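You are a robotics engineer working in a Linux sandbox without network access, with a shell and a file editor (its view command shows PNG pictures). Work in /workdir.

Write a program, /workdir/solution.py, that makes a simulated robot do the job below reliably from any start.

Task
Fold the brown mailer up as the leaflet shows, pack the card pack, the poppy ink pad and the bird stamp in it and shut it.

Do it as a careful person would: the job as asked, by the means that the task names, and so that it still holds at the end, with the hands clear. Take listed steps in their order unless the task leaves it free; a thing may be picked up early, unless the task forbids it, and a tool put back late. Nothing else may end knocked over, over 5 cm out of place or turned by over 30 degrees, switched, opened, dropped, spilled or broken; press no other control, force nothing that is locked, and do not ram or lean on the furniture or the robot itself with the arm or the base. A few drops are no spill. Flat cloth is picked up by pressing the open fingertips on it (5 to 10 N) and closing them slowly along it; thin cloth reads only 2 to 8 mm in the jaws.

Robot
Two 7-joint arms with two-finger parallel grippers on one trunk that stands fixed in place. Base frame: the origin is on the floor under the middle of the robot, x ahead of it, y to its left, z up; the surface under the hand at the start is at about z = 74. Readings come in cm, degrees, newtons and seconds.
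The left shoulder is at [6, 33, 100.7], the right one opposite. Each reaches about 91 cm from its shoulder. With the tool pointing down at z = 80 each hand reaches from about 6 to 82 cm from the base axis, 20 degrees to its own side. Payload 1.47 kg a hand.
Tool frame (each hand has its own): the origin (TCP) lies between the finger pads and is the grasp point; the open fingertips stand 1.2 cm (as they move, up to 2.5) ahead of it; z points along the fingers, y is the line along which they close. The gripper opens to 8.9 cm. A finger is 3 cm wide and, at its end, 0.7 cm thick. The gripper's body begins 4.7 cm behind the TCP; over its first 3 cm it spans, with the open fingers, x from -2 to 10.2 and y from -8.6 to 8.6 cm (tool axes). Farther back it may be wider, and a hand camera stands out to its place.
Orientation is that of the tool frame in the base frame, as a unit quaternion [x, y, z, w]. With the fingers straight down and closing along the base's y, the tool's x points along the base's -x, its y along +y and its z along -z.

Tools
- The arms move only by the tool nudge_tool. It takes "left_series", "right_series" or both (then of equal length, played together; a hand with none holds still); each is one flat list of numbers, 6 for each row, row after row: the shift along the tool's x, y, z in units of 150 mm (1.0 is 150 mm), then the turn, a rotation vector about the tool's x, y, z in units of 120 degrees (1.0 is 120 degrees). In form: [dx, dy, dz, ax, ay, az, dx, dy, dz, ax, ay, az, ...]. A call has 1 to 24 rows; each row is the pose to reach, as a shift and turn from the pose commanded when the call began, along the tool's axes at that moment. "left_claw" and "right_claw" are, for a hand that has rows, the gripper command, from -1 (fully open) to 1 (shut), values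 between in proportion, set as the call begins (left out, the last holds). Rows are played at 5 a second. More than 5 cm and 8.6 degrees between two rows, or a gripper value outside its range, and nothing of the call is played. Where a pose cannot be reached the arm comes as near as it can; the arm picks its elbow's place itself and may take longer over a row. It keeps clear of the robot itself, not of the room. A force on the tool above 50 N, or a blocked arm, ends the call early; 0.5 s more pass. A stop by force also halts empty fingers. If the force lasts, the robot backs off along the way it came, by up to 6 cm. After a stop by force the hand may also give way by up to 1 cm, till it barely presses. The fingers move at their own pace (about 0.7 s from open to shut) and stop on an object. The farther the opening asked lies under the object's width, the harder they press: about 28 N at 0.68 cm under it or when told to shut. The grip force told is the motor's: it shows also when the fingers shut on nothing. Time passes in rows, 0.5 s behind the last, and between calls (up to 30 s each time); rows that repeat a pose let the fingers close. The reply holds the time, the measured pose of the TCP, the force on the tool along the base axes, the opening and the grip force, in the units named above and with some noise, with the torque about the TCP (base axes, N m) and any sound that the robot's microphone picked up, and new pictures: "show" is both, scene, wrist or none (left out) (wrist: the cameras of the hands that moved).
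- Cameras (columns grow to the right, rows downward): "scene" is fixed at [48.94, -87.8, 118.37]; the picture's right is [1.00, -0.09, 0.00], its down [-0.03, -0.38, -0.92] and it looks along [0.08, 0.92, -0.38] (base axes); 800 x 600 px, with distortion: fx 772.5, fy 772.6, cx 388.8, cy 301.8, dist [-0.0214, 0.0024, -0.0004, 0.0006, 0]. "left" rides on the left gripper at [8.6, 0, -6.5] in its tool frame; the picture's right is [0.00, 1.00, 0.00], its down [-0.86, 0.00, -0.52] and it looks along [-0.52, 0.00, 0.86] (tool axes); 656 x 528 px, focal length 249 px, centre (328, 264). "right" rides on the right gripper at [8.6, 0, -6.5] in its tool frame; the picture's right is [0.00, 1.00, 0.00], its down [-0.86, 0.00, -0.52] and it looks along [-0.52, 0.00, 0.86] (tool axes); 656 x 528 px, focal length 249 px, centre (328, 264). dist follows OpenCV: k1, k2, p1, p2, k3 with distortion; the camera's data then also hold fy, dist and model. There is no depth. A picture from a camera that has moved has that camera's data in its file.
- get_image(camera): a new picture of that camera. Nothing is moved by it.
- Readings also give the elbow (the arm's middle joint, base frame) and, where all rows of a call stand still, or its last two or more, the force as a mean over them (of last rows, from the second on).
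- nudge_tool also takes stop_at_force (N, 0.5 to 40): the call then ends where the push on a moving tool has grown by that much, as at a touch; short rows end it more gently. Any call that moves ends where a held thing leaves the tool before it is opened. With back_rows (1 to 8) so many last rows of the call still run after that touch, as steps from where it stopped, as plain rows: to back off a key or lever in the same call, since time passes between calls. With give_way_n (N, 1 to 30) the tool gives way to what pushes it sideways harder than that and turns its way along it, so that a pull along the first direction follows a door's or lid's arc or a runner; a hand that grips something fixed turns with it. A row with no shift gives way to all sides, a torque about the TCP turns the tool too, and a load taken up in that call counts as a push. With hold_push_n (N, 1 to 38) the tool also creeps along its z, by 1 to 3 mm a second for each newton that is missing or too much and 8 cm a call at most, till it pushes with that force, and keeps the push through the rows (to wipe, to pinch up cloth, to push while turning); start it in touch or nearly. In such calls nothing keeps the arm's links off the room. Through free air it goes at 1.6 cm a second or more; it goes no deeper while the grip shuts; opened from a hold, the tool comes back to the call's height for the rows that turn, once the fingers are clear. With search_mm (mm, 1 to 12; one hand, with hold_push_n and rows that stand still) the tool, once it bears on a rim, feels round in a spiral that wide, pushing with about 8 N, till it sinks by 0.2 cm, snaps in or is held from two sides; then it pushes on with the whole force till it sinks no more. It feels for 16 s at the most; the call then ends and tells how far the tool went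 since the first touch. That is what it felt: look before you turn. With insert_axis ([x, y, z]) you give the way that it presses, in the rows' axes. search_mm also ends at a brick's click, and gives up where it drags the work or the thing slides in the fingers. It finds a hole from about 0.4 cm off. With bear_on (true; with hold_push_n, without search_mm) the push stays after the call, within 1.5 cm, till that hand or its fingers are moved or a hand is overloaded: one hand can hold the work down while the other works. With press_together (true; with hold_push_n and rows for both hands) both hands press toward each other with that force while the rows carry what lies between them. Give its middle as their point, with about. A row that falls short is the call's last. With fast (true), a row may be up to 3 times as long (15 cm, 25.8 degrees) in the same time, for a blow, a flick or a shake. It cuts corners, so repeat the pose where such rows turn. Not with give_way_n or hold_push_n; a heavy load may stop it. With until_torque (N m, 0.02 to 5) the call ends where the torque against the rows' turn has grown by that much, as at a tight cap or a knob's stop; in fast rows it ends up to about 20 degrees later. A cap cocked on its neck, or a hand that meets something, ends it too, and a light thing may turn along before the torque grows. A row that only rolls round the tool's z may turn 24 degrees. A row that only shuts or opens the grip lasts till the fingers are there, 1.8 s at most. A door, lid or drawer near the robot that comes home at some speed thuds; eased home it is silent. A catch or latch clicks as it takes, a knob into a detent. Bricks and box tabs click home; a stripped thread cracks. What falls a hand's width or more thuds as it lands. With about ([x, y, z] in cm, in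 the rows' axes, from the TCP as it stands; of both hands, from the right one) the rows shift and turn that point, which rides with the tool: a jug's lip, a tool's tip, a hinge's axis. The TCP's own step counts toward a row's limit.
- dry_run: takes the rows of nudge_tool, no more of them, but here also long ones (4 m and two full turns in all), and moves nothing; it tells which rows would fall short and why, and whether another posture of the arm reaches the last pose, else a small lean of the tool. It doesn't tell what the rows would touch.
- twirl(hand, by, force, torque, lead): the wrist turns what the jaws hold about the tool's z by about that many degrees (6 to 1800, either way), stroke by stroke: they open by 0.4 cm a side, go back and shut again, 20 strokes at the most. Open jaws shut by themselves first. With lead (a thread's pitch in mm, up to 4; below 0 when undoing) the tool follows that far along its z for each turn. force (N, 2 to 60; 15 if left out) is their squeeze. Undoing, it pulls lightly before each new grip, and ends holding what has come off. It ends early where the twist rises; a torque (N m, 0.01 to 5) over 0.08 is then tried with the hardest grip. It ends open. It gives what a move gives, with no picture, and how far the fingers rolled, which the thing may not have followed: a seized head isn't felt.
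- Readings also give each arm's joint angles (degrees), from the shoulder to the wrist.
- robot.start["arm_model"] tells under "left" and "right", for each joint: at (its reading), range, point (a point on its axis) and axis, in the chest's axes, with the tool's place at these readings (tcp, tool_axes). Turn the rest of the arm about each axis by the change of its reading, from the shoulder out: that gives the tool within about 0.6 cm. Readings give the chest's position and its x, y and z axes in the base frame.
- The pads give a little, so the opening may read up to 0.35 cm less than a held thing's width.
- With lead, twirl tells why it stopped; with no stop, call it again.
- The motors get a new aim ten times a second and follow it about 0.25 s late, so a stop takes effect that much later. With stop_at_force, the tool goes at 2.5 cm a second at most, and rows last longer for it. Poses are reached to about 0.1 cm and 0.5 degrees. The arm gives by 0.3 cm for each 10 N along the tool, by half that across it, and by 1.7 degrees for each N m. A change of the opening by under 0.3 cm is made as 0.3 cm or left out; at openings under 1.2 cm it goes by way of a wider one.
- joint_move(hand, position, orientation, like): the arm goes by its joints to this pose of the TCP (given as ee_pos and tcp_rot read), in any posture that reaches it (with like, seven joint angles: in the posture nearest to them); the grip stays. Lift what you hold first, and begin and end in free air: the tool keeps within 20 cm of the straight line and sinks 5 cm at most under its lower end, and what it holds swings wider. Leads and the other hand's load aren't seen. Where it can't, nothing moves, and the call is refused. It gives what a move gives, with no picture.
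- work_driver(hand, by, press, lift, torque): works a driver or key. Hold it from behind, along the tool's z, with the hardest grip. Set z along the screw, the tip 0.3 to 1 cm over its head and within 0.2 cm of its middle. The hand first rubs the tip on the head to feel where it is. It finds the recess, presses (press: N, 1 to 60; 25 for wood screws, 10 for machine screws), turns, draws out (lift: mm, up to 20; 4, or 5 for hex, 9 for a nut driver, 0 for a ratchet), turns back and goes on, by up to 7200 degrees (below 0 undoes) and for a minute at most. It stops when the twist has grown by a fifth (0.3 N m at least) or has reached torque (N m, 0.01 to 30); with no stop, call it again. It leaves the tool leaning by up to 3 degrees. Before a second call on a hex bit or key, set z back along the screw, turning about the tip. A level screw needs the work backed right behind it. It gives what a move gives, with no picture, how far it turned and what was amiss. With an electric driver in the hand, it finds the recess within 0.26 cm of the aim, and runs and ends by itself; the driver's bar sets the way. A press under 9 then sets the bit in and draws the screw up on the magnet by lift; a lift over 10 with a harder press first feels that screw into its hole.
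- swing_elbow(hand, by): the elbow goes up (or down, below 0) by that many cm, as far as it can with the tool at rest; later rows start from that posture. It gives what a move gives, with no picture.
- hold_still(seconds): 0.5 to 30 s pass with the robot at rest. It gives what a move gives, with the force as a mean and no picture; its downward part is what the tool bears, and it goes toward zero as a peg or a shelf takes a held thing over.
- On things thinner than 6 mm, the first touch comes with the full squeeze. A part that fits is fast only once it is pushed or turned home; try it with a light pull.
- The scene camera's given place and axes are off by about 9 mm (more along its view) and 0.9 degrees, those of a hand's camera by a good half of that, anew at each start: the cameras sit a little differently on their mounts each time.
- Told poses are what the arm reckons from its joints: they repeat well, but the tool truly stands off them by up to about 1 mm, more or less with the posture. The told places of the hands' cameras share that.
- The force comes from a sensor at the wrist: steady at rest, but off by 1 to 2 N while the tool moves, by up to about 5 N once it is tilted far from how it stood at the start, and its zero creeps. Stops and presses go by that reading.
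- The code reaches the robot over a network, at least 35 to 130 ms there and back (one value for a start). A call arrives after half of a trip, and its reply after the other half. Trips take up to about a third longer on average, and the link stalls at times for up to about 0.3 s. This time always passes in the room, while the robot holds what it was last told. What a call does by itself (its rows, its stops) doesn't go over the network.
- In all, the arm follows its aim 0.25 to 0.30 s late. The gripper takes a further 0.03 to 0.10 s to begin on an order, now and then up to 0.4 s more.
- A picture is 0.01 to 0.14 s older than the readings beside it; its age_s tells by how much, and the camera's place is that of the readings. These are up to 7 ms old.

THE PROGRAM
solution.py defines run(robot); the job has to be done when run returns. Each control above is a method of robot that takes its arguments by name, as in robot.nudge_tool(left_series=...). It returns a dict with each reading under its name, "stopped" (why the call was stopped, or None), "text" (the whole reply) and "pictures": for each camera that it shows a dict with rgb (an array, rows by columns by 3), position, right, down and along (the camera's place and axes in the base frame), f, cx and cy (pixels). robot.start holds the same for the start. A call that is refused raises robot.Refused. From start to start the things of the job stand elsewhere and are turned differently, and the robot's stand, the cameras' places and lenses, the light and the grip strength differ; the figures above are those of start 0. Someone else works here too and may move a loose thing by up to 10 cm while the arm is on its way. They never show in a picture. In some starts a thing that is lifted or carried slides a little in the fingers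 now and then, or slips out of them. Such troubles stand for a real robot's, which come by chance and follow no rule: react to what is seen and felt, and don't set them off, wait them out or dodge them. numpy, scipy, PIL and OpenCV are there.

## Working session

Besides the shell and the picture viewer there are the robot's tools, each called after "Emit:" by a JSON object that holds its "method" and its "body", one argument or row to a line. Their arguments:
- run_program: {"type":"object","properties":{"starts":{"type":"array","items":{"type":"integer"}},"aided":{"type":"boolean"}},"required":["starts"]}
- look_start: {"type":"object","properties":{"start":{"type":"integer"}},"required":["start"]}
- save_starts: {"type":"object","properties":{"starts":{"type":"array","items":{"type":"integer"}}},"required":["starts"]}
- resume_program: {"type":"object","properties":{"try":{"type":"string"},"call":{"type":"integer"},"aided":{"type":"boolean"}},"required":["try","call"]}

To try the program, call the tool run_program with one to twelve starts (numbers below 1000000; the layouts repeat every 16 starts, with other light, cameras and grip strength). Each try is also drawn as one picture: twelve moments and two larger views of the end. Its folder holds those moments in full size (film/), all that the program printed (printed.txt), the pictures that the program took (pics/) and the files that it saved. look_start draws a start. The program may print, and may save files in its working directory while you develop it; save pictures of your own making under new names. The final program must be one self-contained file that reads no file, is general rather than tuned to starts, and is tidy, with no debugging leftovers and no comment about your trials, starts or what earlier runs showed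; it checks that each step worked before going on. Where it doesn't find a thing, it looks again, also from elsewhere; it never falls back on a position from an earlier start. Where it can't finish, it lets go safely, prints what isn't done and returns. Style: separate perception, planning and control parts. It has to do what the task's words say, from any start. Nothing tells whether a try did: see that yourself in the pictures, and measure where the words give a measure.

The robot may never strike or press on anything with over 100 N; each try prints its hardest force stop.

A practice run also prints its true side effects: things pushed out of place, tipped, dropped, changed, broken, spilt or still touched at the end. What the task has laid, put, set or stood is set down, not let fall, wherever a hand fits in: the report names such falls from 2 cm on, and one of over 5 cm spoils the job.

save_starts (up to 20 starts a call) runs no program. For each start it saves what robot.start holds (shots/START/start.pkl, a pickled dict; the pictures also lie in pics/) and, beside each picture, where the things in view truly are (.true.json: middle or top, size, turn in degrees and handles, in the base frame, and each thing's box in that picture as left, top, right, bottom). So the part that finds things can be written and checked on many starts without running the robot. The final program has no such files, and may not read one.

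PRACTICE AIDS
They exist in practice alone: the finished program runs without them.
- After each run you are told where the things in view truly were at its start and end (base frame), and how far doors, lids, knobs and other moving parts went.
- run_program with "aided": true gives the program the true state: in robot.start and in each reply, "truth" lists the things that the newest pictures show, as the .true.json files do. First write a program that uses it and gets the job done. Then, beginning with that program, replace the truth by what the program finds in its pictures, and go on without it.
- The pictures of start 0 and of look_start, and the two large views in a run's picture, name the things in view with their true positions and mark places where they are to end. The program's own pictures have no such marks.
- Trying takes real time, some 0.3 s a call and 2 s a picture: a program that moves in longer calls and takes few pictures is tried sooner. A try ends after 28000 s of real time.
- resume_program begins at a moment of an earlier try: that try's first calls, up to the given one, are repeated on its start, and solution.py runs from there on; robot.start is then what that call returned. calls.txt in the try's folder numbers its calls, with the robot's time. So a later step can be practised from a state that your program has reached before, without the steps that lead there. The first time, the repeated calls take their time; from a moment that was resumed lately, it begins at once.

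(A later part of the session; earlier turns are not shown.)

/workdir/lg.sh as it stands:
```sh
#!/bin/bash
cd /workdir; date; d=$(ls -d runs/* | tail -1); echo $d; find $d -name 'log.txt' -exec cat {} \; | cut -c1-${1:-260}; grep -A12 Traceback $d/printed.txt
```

```bash
cd /workdir; cat dev/s1.py; echo ------; cat dev/r.py; echo -----; cat dev/kin.py; echo ----; cat util.py
```

```text
EDGE=40.0
def drag0(b):
    m=MF(b); D=lean(0,0)
    b.both([low(m,(0,4,8),D,(0,-1,0)),low(m,(0,4,1),D,(0,-1,0))],[low(m,(30,5,20),D,(-1,0,0))],left_claw=1,right_claw=1)
    b.go('left',low(m,(0,4,-.4),D,(0,-1,0)))
    b.go('left',low(m,(0,-1.8,-.4),D,(0,-1,0)),step=.6); log(b,m,'drag','l')
    b.go('left',low(m,(0,-1.8,4),D,(0,-1,0)))
def lid_finger(m,a,X=8.5,r=14.5):
    v=np.array([0,cd(a),sd(a)]); n=np.array([0,-sd(a),cd(a)]); u=np.array([-1.,0,0])
    psi=np.interp(a,[20,50,90],[10,0,-20]); z=cd(15)*(cd(psi)*u+sd(psi)*v)-sd(15)*n
    return m.pose(np.array([X,6.15,.15])+r*v-1.6*n,z,n)
def back_wall(b):
    m=MF(b); ye=EDGE-m.c[0]
    zs=lean(0,-20); xs=(0,-1,0)
    R=lid_finger(m,0)[1]
    def under(X): return m.P(X,20.6,4.3)-2.5*R[:,2],R
    b.both([low(m,(-3,ye-.9,5),zs,xs),low(m,(-3,ye-.9,1),zs,xs)],[(under(18)[0]+[0,0,6],R),under(17)])
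    b.go('left',low(m,(-3,ye-.9,-.85),zs,xs),step=.4); log(b,m,'seesaw')
    b.go('right',under(8.5),step=2); log(b,m,'under')
    zh=lean(0,-40)
    b.go('left',low(m,(-3,ye-.9,4),zs,xs),low(m,(1,0,7),zh,xs),low(m,(1,0,1),zh,xs),step=2)
    b.go('left',pushed(low(m,(1,0,.3),zh,xs),(0,0,-18)),step=1); log(b,m,'hold')
    m=MF(b)
    for a0,a1 in ((24,50),(50,90),(90,120)):
        b.go('right',*[lid_finger(m,a) for a in np.linspace(a0,a1,8)]); log(b,m,f'a{a1}')
    keep(b,'a','scene')
    b.go('left',back(b,'left',4),(m.P(-14,-16,8),None),(m.P(-26,-8,12),None)); log(b,m,'away')
    b.go('right',*[lid_finger(m,a) for a in np.linspace(120,145,8)]); log(b,m,'a145')
    wait(b,10); log(b,m,'held')
    b.go('right',*[lid_finger(m,a) for a in np.linspace(145,70,12)]); log(b,m,'back')
    b.go('right',back(b,'right',12)); log(b,m,'free')
def front_wall(b):
    m=MF(b); zl=lean(-50,0); xl=(0,0,1); X=-5
    zr=lean(15,-40); n=unit(np.cross((-1,0,0),zr)); n=n*np.sign(n[1])
    def arc(a,out=0):
        E=np.array([X,-6.15-7.25*cd(a),.15+7.25*sd(a)]); N=np.array([0,-sd(a),-cd(a)])
        C=E+1.8*zr if a<50 else np.array([X,-6.15-5.5*cd(a),.15+5.5*sd(a)])
        C[0]=X
        return pushed(m.pose(C+.15*N-1.5*n-[0,out,0],z=zr,x=-n),m.V(*(-N*3.5*min(1,a/15))))
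    b.both([low(m,(-20,1.5,10),zl,xl),low(m,(-13,1.5,1.5),zl,xl)],[m.pose((22,-8,16),lean(40,-10),(0,-1,0)),(arc(0,2.7)[0]+[0,0,7],arc(0)[1]),arc(0,2.7)])
    b.go('left',pushed(low(m,(-13,1.5,.3),zl,xl),(0,0,-18)),step=1); log(b,m,'hold')
    m=MF(b)
    for a0,a1 in ((0,56),(56,142)):
        b.go('right',*[arc(a) for a in np.linspace(a0,a1,12)]); log(b,m,f'a{a1}')
    wait(b,10); log(b,m,'held')
    b.go('right',*[arc(a) for a in np.linspace(138,60,8)]); log(b,m,'back')
    b.both([back(b,'left',8),(m.P(-20,-2,16),None)],[back(b,'right',5),m.pose((22,-12,12),lean(40,-10),(0,-1,0))]); log(b,m,'free')
def pinch_pose(m,h,X=3.5,z=3.2,Y=-6.15): s=SIDE[h]; return m.pose((s*X,Y,z),lean(s*25,0),(s,0,0))
def pinch_front(b,h):
    m=MF(b)
    b.go(h,pinch_pose(m,h,12,16,-7),pinch_pose(m,h,6,9.5,-7),pinch_pose(m,h,3.5,3.2,-6.5),claw=cl(5))
    b.claw(h,0)
    b.go(h,pushed(pinch_pose(m,h),(0,0,-8))); log(b,m,'seat',h[0])
def unpinch(b,h):
    m=MF(b)
    b.go(h,pinch_pose(m,h)); b.claw(h,5,3); b.go(h,pinch_pose(m,h,7,10,-7),pinch_pose(m,h,20,16,-7)); log(b,m,'unpinch',h[0])
def ears(b,h):
    s=SIDE[h]; z=lean(s*55,0); x=(0,-s,0)
    for e in (-s,s):
        m=MF(b)
        def P(X,Y,Z=2.6): return m.pose((s*X,e*Y,Z),z,x)
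        if e==-s: b.go(h,P(20,4,9),claw=1)
        b.go(h,P(18,9.8),P(13.6,9.5))
        arc=[P(9.49+.4+4*cd(a)+.15*sd(a),6.15-4*sd(a)+1.5+.15*cd(a)) for a in (0,15,30,45,60,75)]
        b.go(h,*arc,P(10,3),P(8.7,2.4),P(7.3,2.4),P(6,2.4)); log(b,m,'ear145')
        wait(b,3)
        b.go(h,P(12,2.4),P(18,2.4)); log(b,m,'out')
def side(b,h):
    m=MF(b); s=SIDE[h]; o=OTHER[h]
    def P(X,Z,ln,yaw=0):
        z=lean(s*ln,0); top=unit(np.array([-s*cd(ln),0,sd(ln)])); return m.pose((s*X,0,Z),z,top*cd(yaw)+np.array([0,-1,0])*sd(yaw))
    seat=b.cmd[o]
    b.both(**{'L' if o=='left' else 'R':[about(pinch_pose(m,o),m.P(-s*9.83,0,0),m.V(0,-s,0),10)],'L' if h=='left' else 'R':[P(24,10,55),P(28,7,55),P(28,3,55)]},turn=5); log(b,m,'tilt')
    b.go(h,P(22.5,3,55)); keep(b,'b'+h[0],'scene'); b.go(o,seat,turn=3); log(b,m,'under')
    def arc(a,r,d,ln,yaw): return P(9.83+r*cd(a)+d*sd(a),.15+r*sd(a)-d*cd(a),ln,yaw)
    b.go(h,arc(25,12.5,1.4,55,0),arc(40,12.5,1.3,55,0),arc(55,12,1.1,50,20),arc(70,11.5,.9,45,45),arc(85,11,.7,40,70),arc(90,11,.7,35,90)); log(b,m,'up')
    def roll(a,r,ln): return P(9.5-r*sd(a)+.9*cd(a),7.45+r*cd(a)+.4*sd(a),ln,90)
    b.go(h,roll(20,4.2,30),roll(40,4.2,25),roll(60,4,18)); log(b,m,'roll60')
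    b.go(h,roll(80,3.5,8),roll(92,3,0)); log(b,m,'roll90')
    keep(b,'c'+h[0],'scene',o)
    b.claw(h,5.5,3); log(b,m,'open')
    b.go(h,P(9.2,7.4,0,90),P(9.2,2.5,0,90),step=1); log(b,m,'down')
    b.go(h,P(9.4,2.5,0,90),claw=cl(3)); log(b,m,'w3')
    b.claw(h,0,5); log(b,m,'shut')
    keep(b,'d'+h[0],'scene',o)
    b.claw(h,3,3); log(b,m,'open')
    b.go(h,P(9.4,11,0,90),P(20,16,25,90)); log(b,m,'free')
------
@guarded
def run(b):
    m=MF(b); U=(0,0,1)
    def P(X,Y,lx,ly,x,Z=8): return m.pose((X,Y-4,Z),lean(lx,ly),x)
    L=[P(-5,0,0,0,(0,-1,0)),P(-5,-10,-10,-17,(1,-1,0)),P(-5,0,-35,-30,(0,-1,0)),P(-13,2,-50,0,U),P(-12,-6,-25,0,(0,1,0)),P(-8,-6,-25,0,(-1,0,0)),P(-20,4,-55,0,(0,1,0)),P(-10,-6,-55,0,(0,1,0)),P(-28,0,-55,0,U),P(-14,0,-30,0,(1,-1,0)),P(-10,0,0,0,(0,-1,0)),P(-5,0,0,0,(0,-1,0))]
    R=[P(30,5,20,0,(-1,0,0)),P(17,20,75,-15,U),P(11,12,65,0,U,20),P(11,-4,55,0,U,16),P(20,-10,30,-20,(0,-1,0)),P(12,-12,15,-40,(0,-1,0)),P(14,-8,55,0,(0,-1,0)),P(10,6,55,0,(0,-1,0)),P(14,-6,25,0,(-1,0,0)),P(14,-6,25,0,(0,1,0)),P(12,-6,25,0,(1,0,0)),P(36,0,0,0,(0,-1,0),25)]
    for l,r in zip(L,R):
        b.both([l],[r]); print(r1(b.last['left_joint angles']),r1(b.last['right_joint angles']),b.last['t'])
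-----
import numpy as np, pickle
from scipy.spatial.transform import Rotation as Rot
S0=pickle.load(open('/workdir/shots/0/start.pkl','rb'))
CH=np.array([0,0,100.71])
def rv(a,t):
    a=np.asarray(a)/np.linalg.norm(a); K=np.array([[0,-a[2],a[1]],[a[2],0,-a[0]],[-a[1],a[0],0]]); return np.eye(3)+np.sin(t)*K+(1-np.cos(t))*K@K
class Kin:
    def __init__(s,h):
        m=S0['arm_model'][h]; s.h=h; s.at=np.array(m['at']); s.rng=np.array(m['range']); s.pt=np.array(m['point'])+CH; s.ax=np.array(m['axis'])
        s.tcp=np.array(m['tcp'])+CH; s.R=np.array(m['tool_axes']).T
        u,_,v=np.linalg.svd(s.R); s.R=u@v
    def fk(s,q):
        R=np.eye(3); t=np.zeros(3); P=[];A=[]
        for i in range(7):
            P.append(R@s.pt[i]+t); A.append(R@s.ax[i])
            Ri=rv(s.ax[i],np.radians(q[i]-s.at[i])); t=R@(s.pt[i]-Ri@s.pt[i])+t; R=R@Ri
        return R@s.tcp+t,R@s.R,np.array(P),np.array(A)
    def ik(s,p,R,q,it=80,pull=None):
        q=np.array(q,float)
        for k in range(it):
            pp,RR,P,A=s.fk(q)
            e=np.r_[p-pp,25*Rot.from_matrix(R@RR.T).as_rotvec()]
            if np.linalg.norm(e)<0.01 and (pull is None or k>25): return q,True
            J=np.vstack([np.cross(A,pp-P).T,25*A.T])
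            Ji=J.T@np.linalg.inv(J@J.T+np.eye(6)*1.0)
            n=np.linalg.norm(e); dq=np.degrees(Ji@(e*min(1,10/max(n,1e-9))))
            if pull is not None and k<25: dq+=(np.eye(7)-np.linalg.pinv(J)@J)@(np.asarray(pull)-q)*0.3
            q=np.clip(q+dq,s.rng[:,0],s.rng[:,1])
        return q,False
    def caps(s,q):
        p,R,P,A=s.fk(q)
        f=P[4]-A[4]*np.sign((P[4]-P[3])@A[4])*34.25
        w=P[6]-R[:,2]*9.7
        fd=(P[4]-f)/34.25
        return [(P[0]-[0,0,26],P[0],6.0),(P[1],P[2],5.0),(P[3],P[3],6.0),(P[3],f+fd*9,4.8),(f+fd*9,P[4],4.5),(P[4],w,4.7),(w,P[6],4.3)]
KIN={h:Kin(h) for h in ('left','right')}
def hand_boxes(w):
    """convex pieces (vertex lists) in tool frame for opening w"""
    sy=(w/2+2.6-3.5)/5.5; zj=-15+5.91+5.5*np.sqrt(1-sy*sy); yj=w/2+2.6; zt=zj+6.1; y=w/2
    out=[]
    def prism(yz,hx): return np.array([[x,a,b] for x in (-hx,hx) for a,b in yz])
    for s in (-1,1):
        out.append(prism([(s*y,zt),(s*(y+.7),zt),(s*(y+1.3),zt-3.8),(s*y,zt-3.8)],1.5))
        out.append(prism([(s*(y+.3),zt-3.8),(s*(y+1.6),zt-3.6),(s*(yj+1.0),zj+.4),(s*(yj+.8),zj-.8),(s*(y+.4),zt-5.2)],1.4))
        out.append(prism([(s*(yj+1.0),zj),(s*(yj+1.4),zj-1.5),(s*4.5,-9.6),(s*2,-7.5),(s*(y+.4),zt-4.6)],1.0))
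    out.append(np.array([[x*a,yy*b,z] for a,b,z in ((2,4.9,-4.7),(2,4.9,-7.7),(3.2,5.3,-10),(3.75,4.5,-13),(3.75,3.75,-15)) for x in (-1,1) for yy in (-1,1)]))
    out.append(np.array([[x,yy,z] for x in (-2.5,-4.7) for yy in (-1.5,1.5) for z in (-8,-12.3)]))
    al=np.array([-.52,0,.86]); dn=np.array([-.86,0,-.52]); c=np.array([8.6,0,-6.5])
    out.append(np.array([c+a*al+d*dn+[0,yy,0] for a in (-2.8,0) for d in (-1.5,1.5) for yy in (-1.6,1.6)]))
    out.append(np.array([np.array(e)+d*np.array([.6,0,-.6])+[0,yy,0] for e in ((9.3,0,-8),(3,0,-14)) for d in (-.7,.7) for yy in (-.7,.7)]))
    return out
----
import pickle, json, numpy as np, cv2
from PIL import Image
def load(i): return pickle.load(open(f'/workdir/shots/{i}/start.pkl','rb'))
def truth(i):
    th={}
    for c in ['scene','left','right']:
        for t in json.load(open(f'/workdir/shots/{i}/pics/000_{c}.true.json'))['things']:
            th[t['name']]=t
    return th
def proj(p,P):
    P=np.asarray(P,float); d=P-np.asarray(p['position'])
    z=d@np.asarray(p['along']); z=np.where(z>0.1,z,np.nan)
    x=d@np.asarray(p['right'])/z; y=d@np.asarray(p['down'])/z
    if 'dist' in p:
        k1,k2,p1,p2,k3=p['dist']; r2=x*x+y*y; k=1+k1*r2+k2*r2*r2+k3*r2**3
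        x,y=x*k+2*p1*x*y+p2*(r2+2*x*x), y*k+p1*(r2+2*y*y)+2*p2*x*y
    return np.stack([x*p['f']+p['cx'],y*p.get('fy',p['f'])+p['cy']],-1)
def ortho(p,org,ex,ey,xr,yr,res):
    xs=np.arange(xr[0],xr[1],1/res); ys=np.arange(yr[1],yr[0],-1/res)
    X,Y=np.meshgrid(xs,ys)
    P=np.asarray(org)+X[...,None]*np.asarray(ex)+Y[...,None]*np.asarray(ey)
    uv=np.nan_to_num(proj(p,P),nan=-100).astype(np.float32)
    return cv2.remap(p['rgb'],uv[...,0],uv[...,1],cv2.INTER_CUBIC)
```

Emit:
{"method": "run_program", "body": {
  "starts": [15],
  "aided": true
}}

```text
start 15: the program ran to its end; ended at 42 s after 14 calls; force stops 0; side effects: none; picture: runs/023_start15/film.png
truly, at the start (base frame, cm): brown mailer middle [53.7, 23.5, 74.1], turned -89.0 degrees; card pack middle [70.5, -16.4, 75.2], turned -80.0 degrees; brown mailer inside top [54.1, 23.5, 74.3], turned -89.0 degrees; poppy ink pad middle [61.6, -17.6, 75.2], turned -87.0 degrees; bird stamp middle [53.2, -18.7, 75.3], turned -77.0 degrees; brown mailer front wall middle [44.0, 23.3, 74.1], turned to 0.0 degrees (shut 90.0, open 0.0); brown mailer left front ear middle [43.9, 35.6, 74.1], turned to -0.0 degrees (shut 90.0, open 0.0); brown mailer left outer wall middle [53.5, 37.0, 74.1], turned to 0.0 degrees (shut 90.0, open 0.0); brown mailer right front ear middle [44.2, 11.1, 74.1], turned to -0.0 degrees (shut 90.0, open 0.0); brown mailer left wall top middle [53.5, 40.9, 74.1], turned to 0.0 degrees (shut 90.0, open 0.0); brown mailer right outer wall middle [53.9, 10.0, 74.1], turned to 0.0 degrees (shut 90.0, open 0.0); brown mailer back wall middle [63.5, 23.6, 74.1], turned to -0.0 degrees (shut 90.0, open 0.0); order tray middle [62.1, -17.5, 74.6], turned -83.0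 degrees; brown mailer left inner wall middle [53.4, 44.9, 74.1], turned to 0.0 degrees (shut 90.0, open 0.0); brown mailer left back ear middle [63.2, 35.9, 74.1], turned to 0.0 degrees (shut 90.0, open 0.0); brown mailer right inner wall middle [54.0, 2.1, 74.1], turned to 0.0 degrees (shut 90.0, open 0.0)
truly, at the end (base frame, cm): brown mailer middle [53.7, 23.5, 74.1], turned -89.0 degrees; card pack middle [70.5, -16.4, 75.2], turned -80.0 degrees; brown mailer inside top [54.1, 23.5, 74.3], turned -89.0 degrees; poppy ink pad middle [61.6, -17.6, 75.2], turned -87.0 degrees; bird stamp middle [53.2, -18.7, 75.3], turned -77.0 degrees; brown mailer front wall middle [44.0, 23.3, 74.1], turned to 0.0 degrees (shut 90.0, open 0.0); brown mailer left front ear middle [43.9, 35.6, 74.1], turned to -0.0 degrees (shut 90.0, open 0.0); brown mailer left outer wall middle [53.5, 37.0, 74.1], turned to 0.0 degrees (shut 90.0, open 0.0); brown mailer left wall top middle [53.5, 40.9, 74.1], turned to 0.0 degrees (shut 90.0, open 0.0); brown mailer back wall middle [63.5, 23.6, 74.1], turned to -0.0 degrees (shut 90.0, open 0.0); brown mailer left back ear middle [63.2, 35.9, 74.1], turned to 0.0 degrees (shut 90.0, open 0.0); brown mailer left inner wall middle [53.4, 44.9, 74.1], turned to 0.0 degrees (shut 90.0, open 0.0); brown mailer right front ear middle [44.2, 11.1, 74.1], turned to -0.0 degrees (shut 90.0, open 0.0); brown mailer right outer wall middle [53.9, 10.0, 74.1], turned to 0.0 degrees (shut 90.0, open 0.0); brown mailer right back ear middle [63.6, 11.3, 74.1], turned to 0.0 degrees (shut 90.0, open 0.0); brown mailer right wall top middle [54.0, 6.0, 74.1], turned to 0.0 degrees (shut 90.0, open 0.0)
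truly, parts that move: brown mailer front wall turns from 90 (shut) to 0 (open) degrees: 0 at the start, 0 to 0 on the way, 0 at the end; brown mailer left front ear turns from 90 (shut) to 0 (open) degrees: -0 at the start, -0 to -0 on the way, -0 at the end; brown mailer left outer wall turns from 90 (shut) to 0 (open) degrees: 0 at the start, 0 to 0 on the way, 0 at the end; brown mailer right front ear turns from 90 (shut) to 0 (open) degrees: -0 at the start, -0 to -0 on the way, -0 at the end; brown mailer left wall top turns from 90 (shut) to 0 (open) degrees: 0 at the start, 0 to 0 on the way, 0 at the end; brown mailer right outer wall turns from 90 (shut) to 0 (open) degrees: 0 at the start, 0 to 0 on the way, 0 at the end; brown mailer back wall turns from 90 (shut) to 0 (open) degrees: -0 at the start, -0 to -0 on the way, -0 at the end; brown mailer left inner wall turns from 90 (shut) to 0 (open) degrees: 0 at the start, 0 to 0 on the way, 0 at the end
```

View /workdir/v/leaflet0.png

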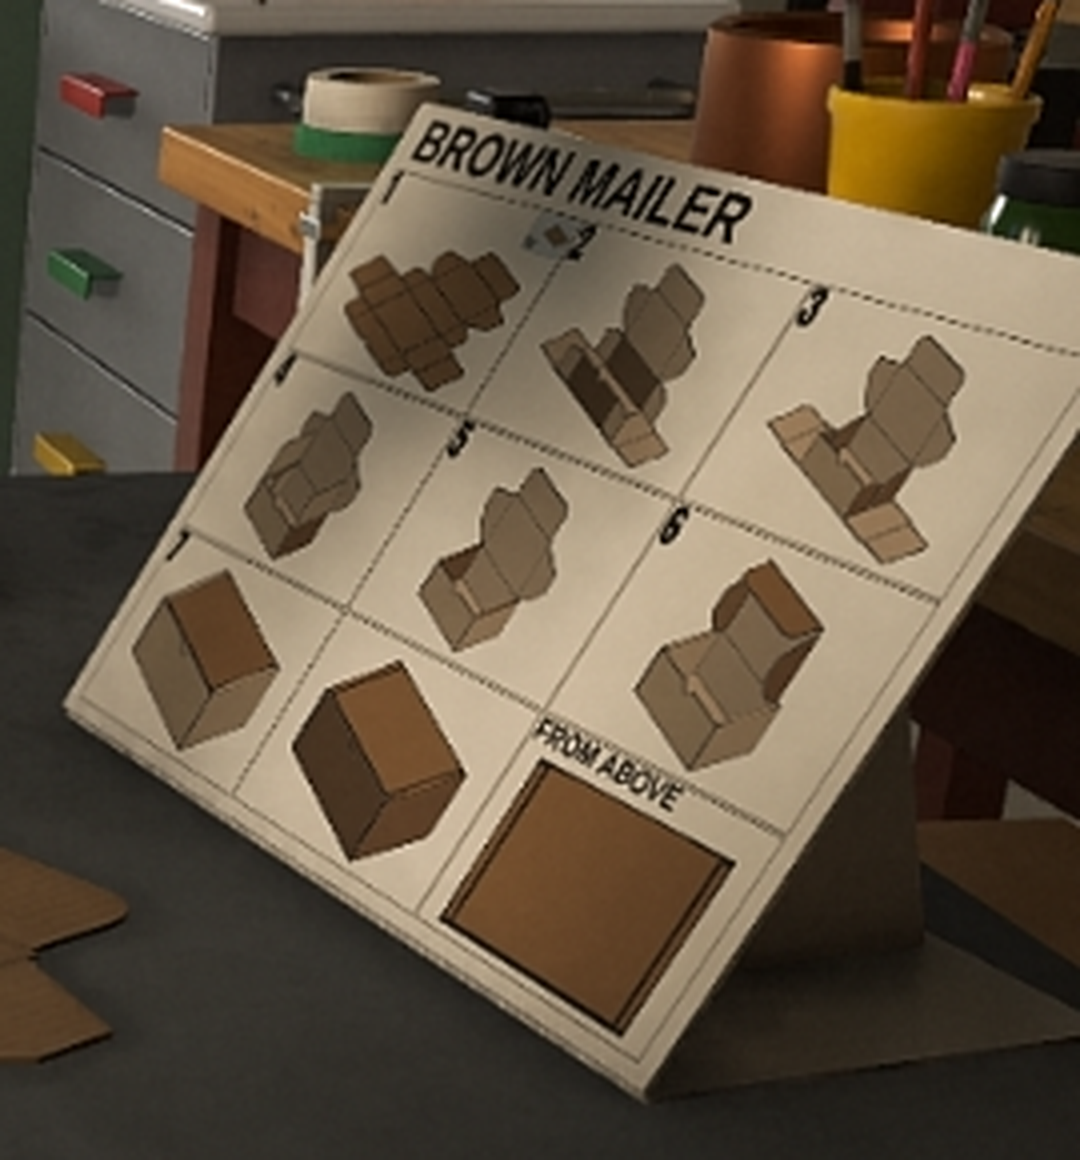

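View /workdir/v/maps.png

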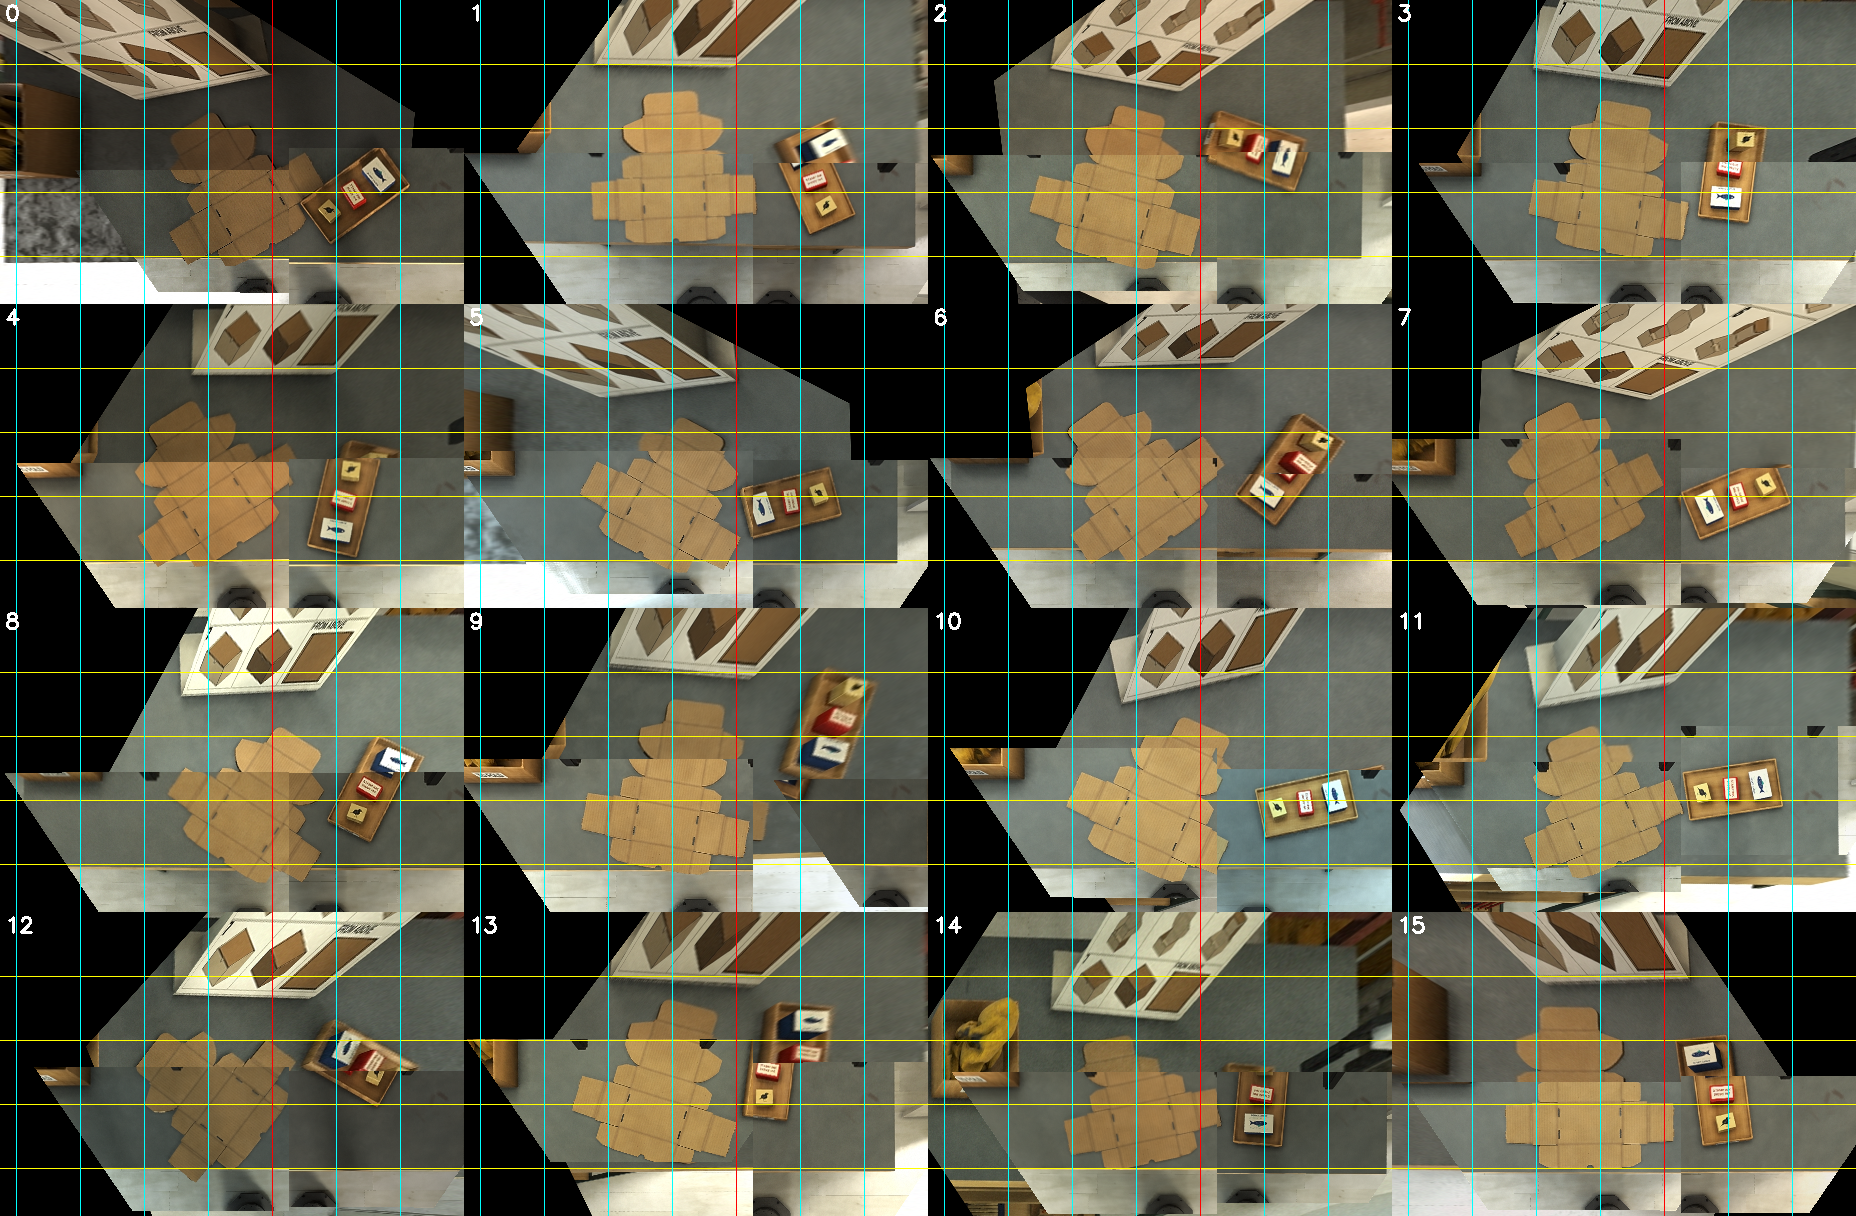

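View /workdir/v/blank0.png

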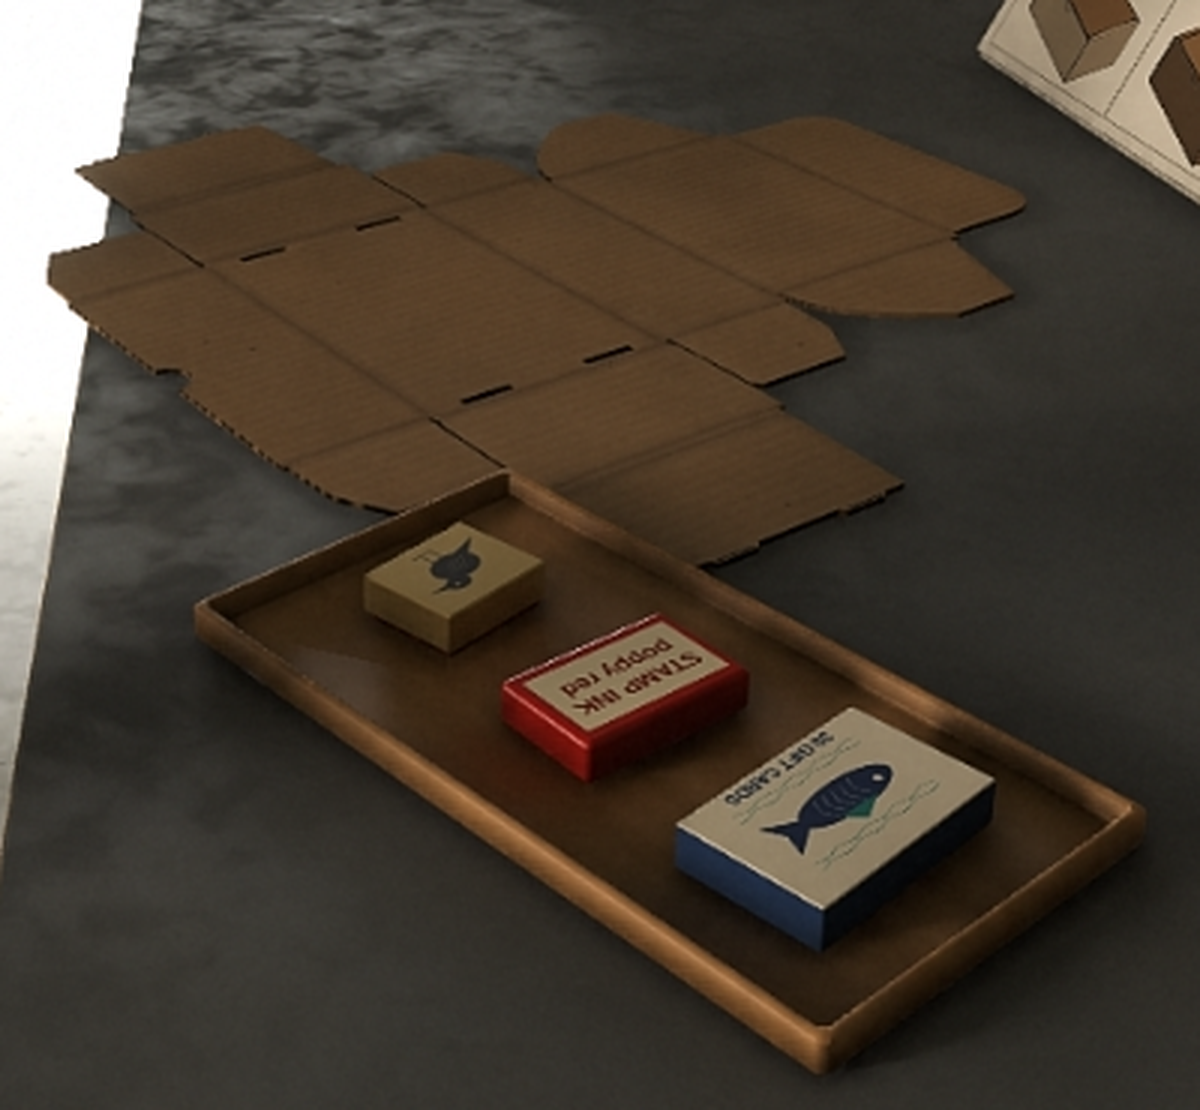

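```bash
cd /workdir; ./lg.sh; ls runs/023_start15 runs/023_start15/*/ | head -50; cat runs/023_start15/calls.txt | head -20
```

```text
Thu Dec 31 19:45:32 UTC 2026
runs/023_start15
[109.1 -22.0 -101.5 132.1 -30.1 47.4 -150.7] [65.6 31.1 -49.8 110.8 54.8 55.1 -105.2] 3.1
[44.3 -32.7 -53.0 168.0 -41.7 20.9 -103.2] [30.5 57.8 -21.2 80.9 112.9 72.7 -132.6] 5.2
[79.5 -50.2 -104.9 154.8 -49.4 3.0 -155.8] [43.8 38.9 -27.4 88.1 92.9 68.9 -116.7] 7.0
[92.6 -55.2 -110.4 117.4 -4.6 58.3 -105.5] [61.9 16.4 -27.4 120.4 89.0 48.1 -121.5] 10.0
[77.8 4.8 -95.1 140.3 36.4 54.0 -41.8] [-15.4 13.4 61.2 152.8 9.6 -15.0 -144.3] 15.1
[80.9 26.7 -95.2 140.2 57.0 66.9 39.0] [134.4 47.6 -63.7 132.9 72.8 3.1 -158.5] 18.4
[-1.6 45.9 -43.3 95.5 63.7 103.0 -64.3] [-35.1 61.3 65.5 135.6 -42.1 -2.2 -131.7] 21.6
[17.8 24.4 -50.0 129.0 59.7 87.7 -68.1] [-24.7 77.5 70.3 103.2 -38.0 19.5 -141.4] 23.8
[-17.3 46.5 -35.8 89.4 54.5 105.0 -157.2] [-6.5 28.1 51.1 122.8 -5.0 22.9 -48.5] 26.7
[-47.7 13.6 28.9 126.3 27.1 55.0 -175.3] [11.3 21.4 33.6 122.6 18.0 23.6 24.7] 30.5
[-54.6 6.8 54.3 134.1 -8.6 42.3 -172.8] [30.7 21.0 15.5 118.8 29.3 26.1 108.7] 33.5
[-49.4 8.1 55.8 133.3 -10.2 42.6 -165.1] [1.7 2.1 23.3 106.8 -0.6 71.1 -155.8] 41.5
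runs/023_start15:
calls.txt
film
film.png
log.txt
pics
printed.txt
rec.pkl
solution.py

runs/023_start15/film/:
00_0s.png
01_0s.png
02_0s.png
03_5s.png
04_15s.png
05_22s.png
06_22s.png
07_27s.png
08_34s.png
09_39s.png
10_39s.png
11_42s.png

runs/023_start15/pics/:
000_left.json
000_left.png
000_right.json
000_right.png
000_scene.json
000_scene.png
001_scene.json
001_scene.png
1 0.1 s get_image
2 3.1 s nudge_tool
3 5.2 s nudge_tool
4 7.0 s nudge_tool
5 10.0 s nudge_tool
6 15.1 s nudge_tool
7 18.4 s nudge_tool
8 21.6 s nudge_tool
9 23.8 s nudge_tool
10 26.7 s nudge_tool
11 30.5 s nudge_tool
12 33.5 s nudge_tool
13 38.9 s nudge_tool
14 41.5 s nudge_tool
```

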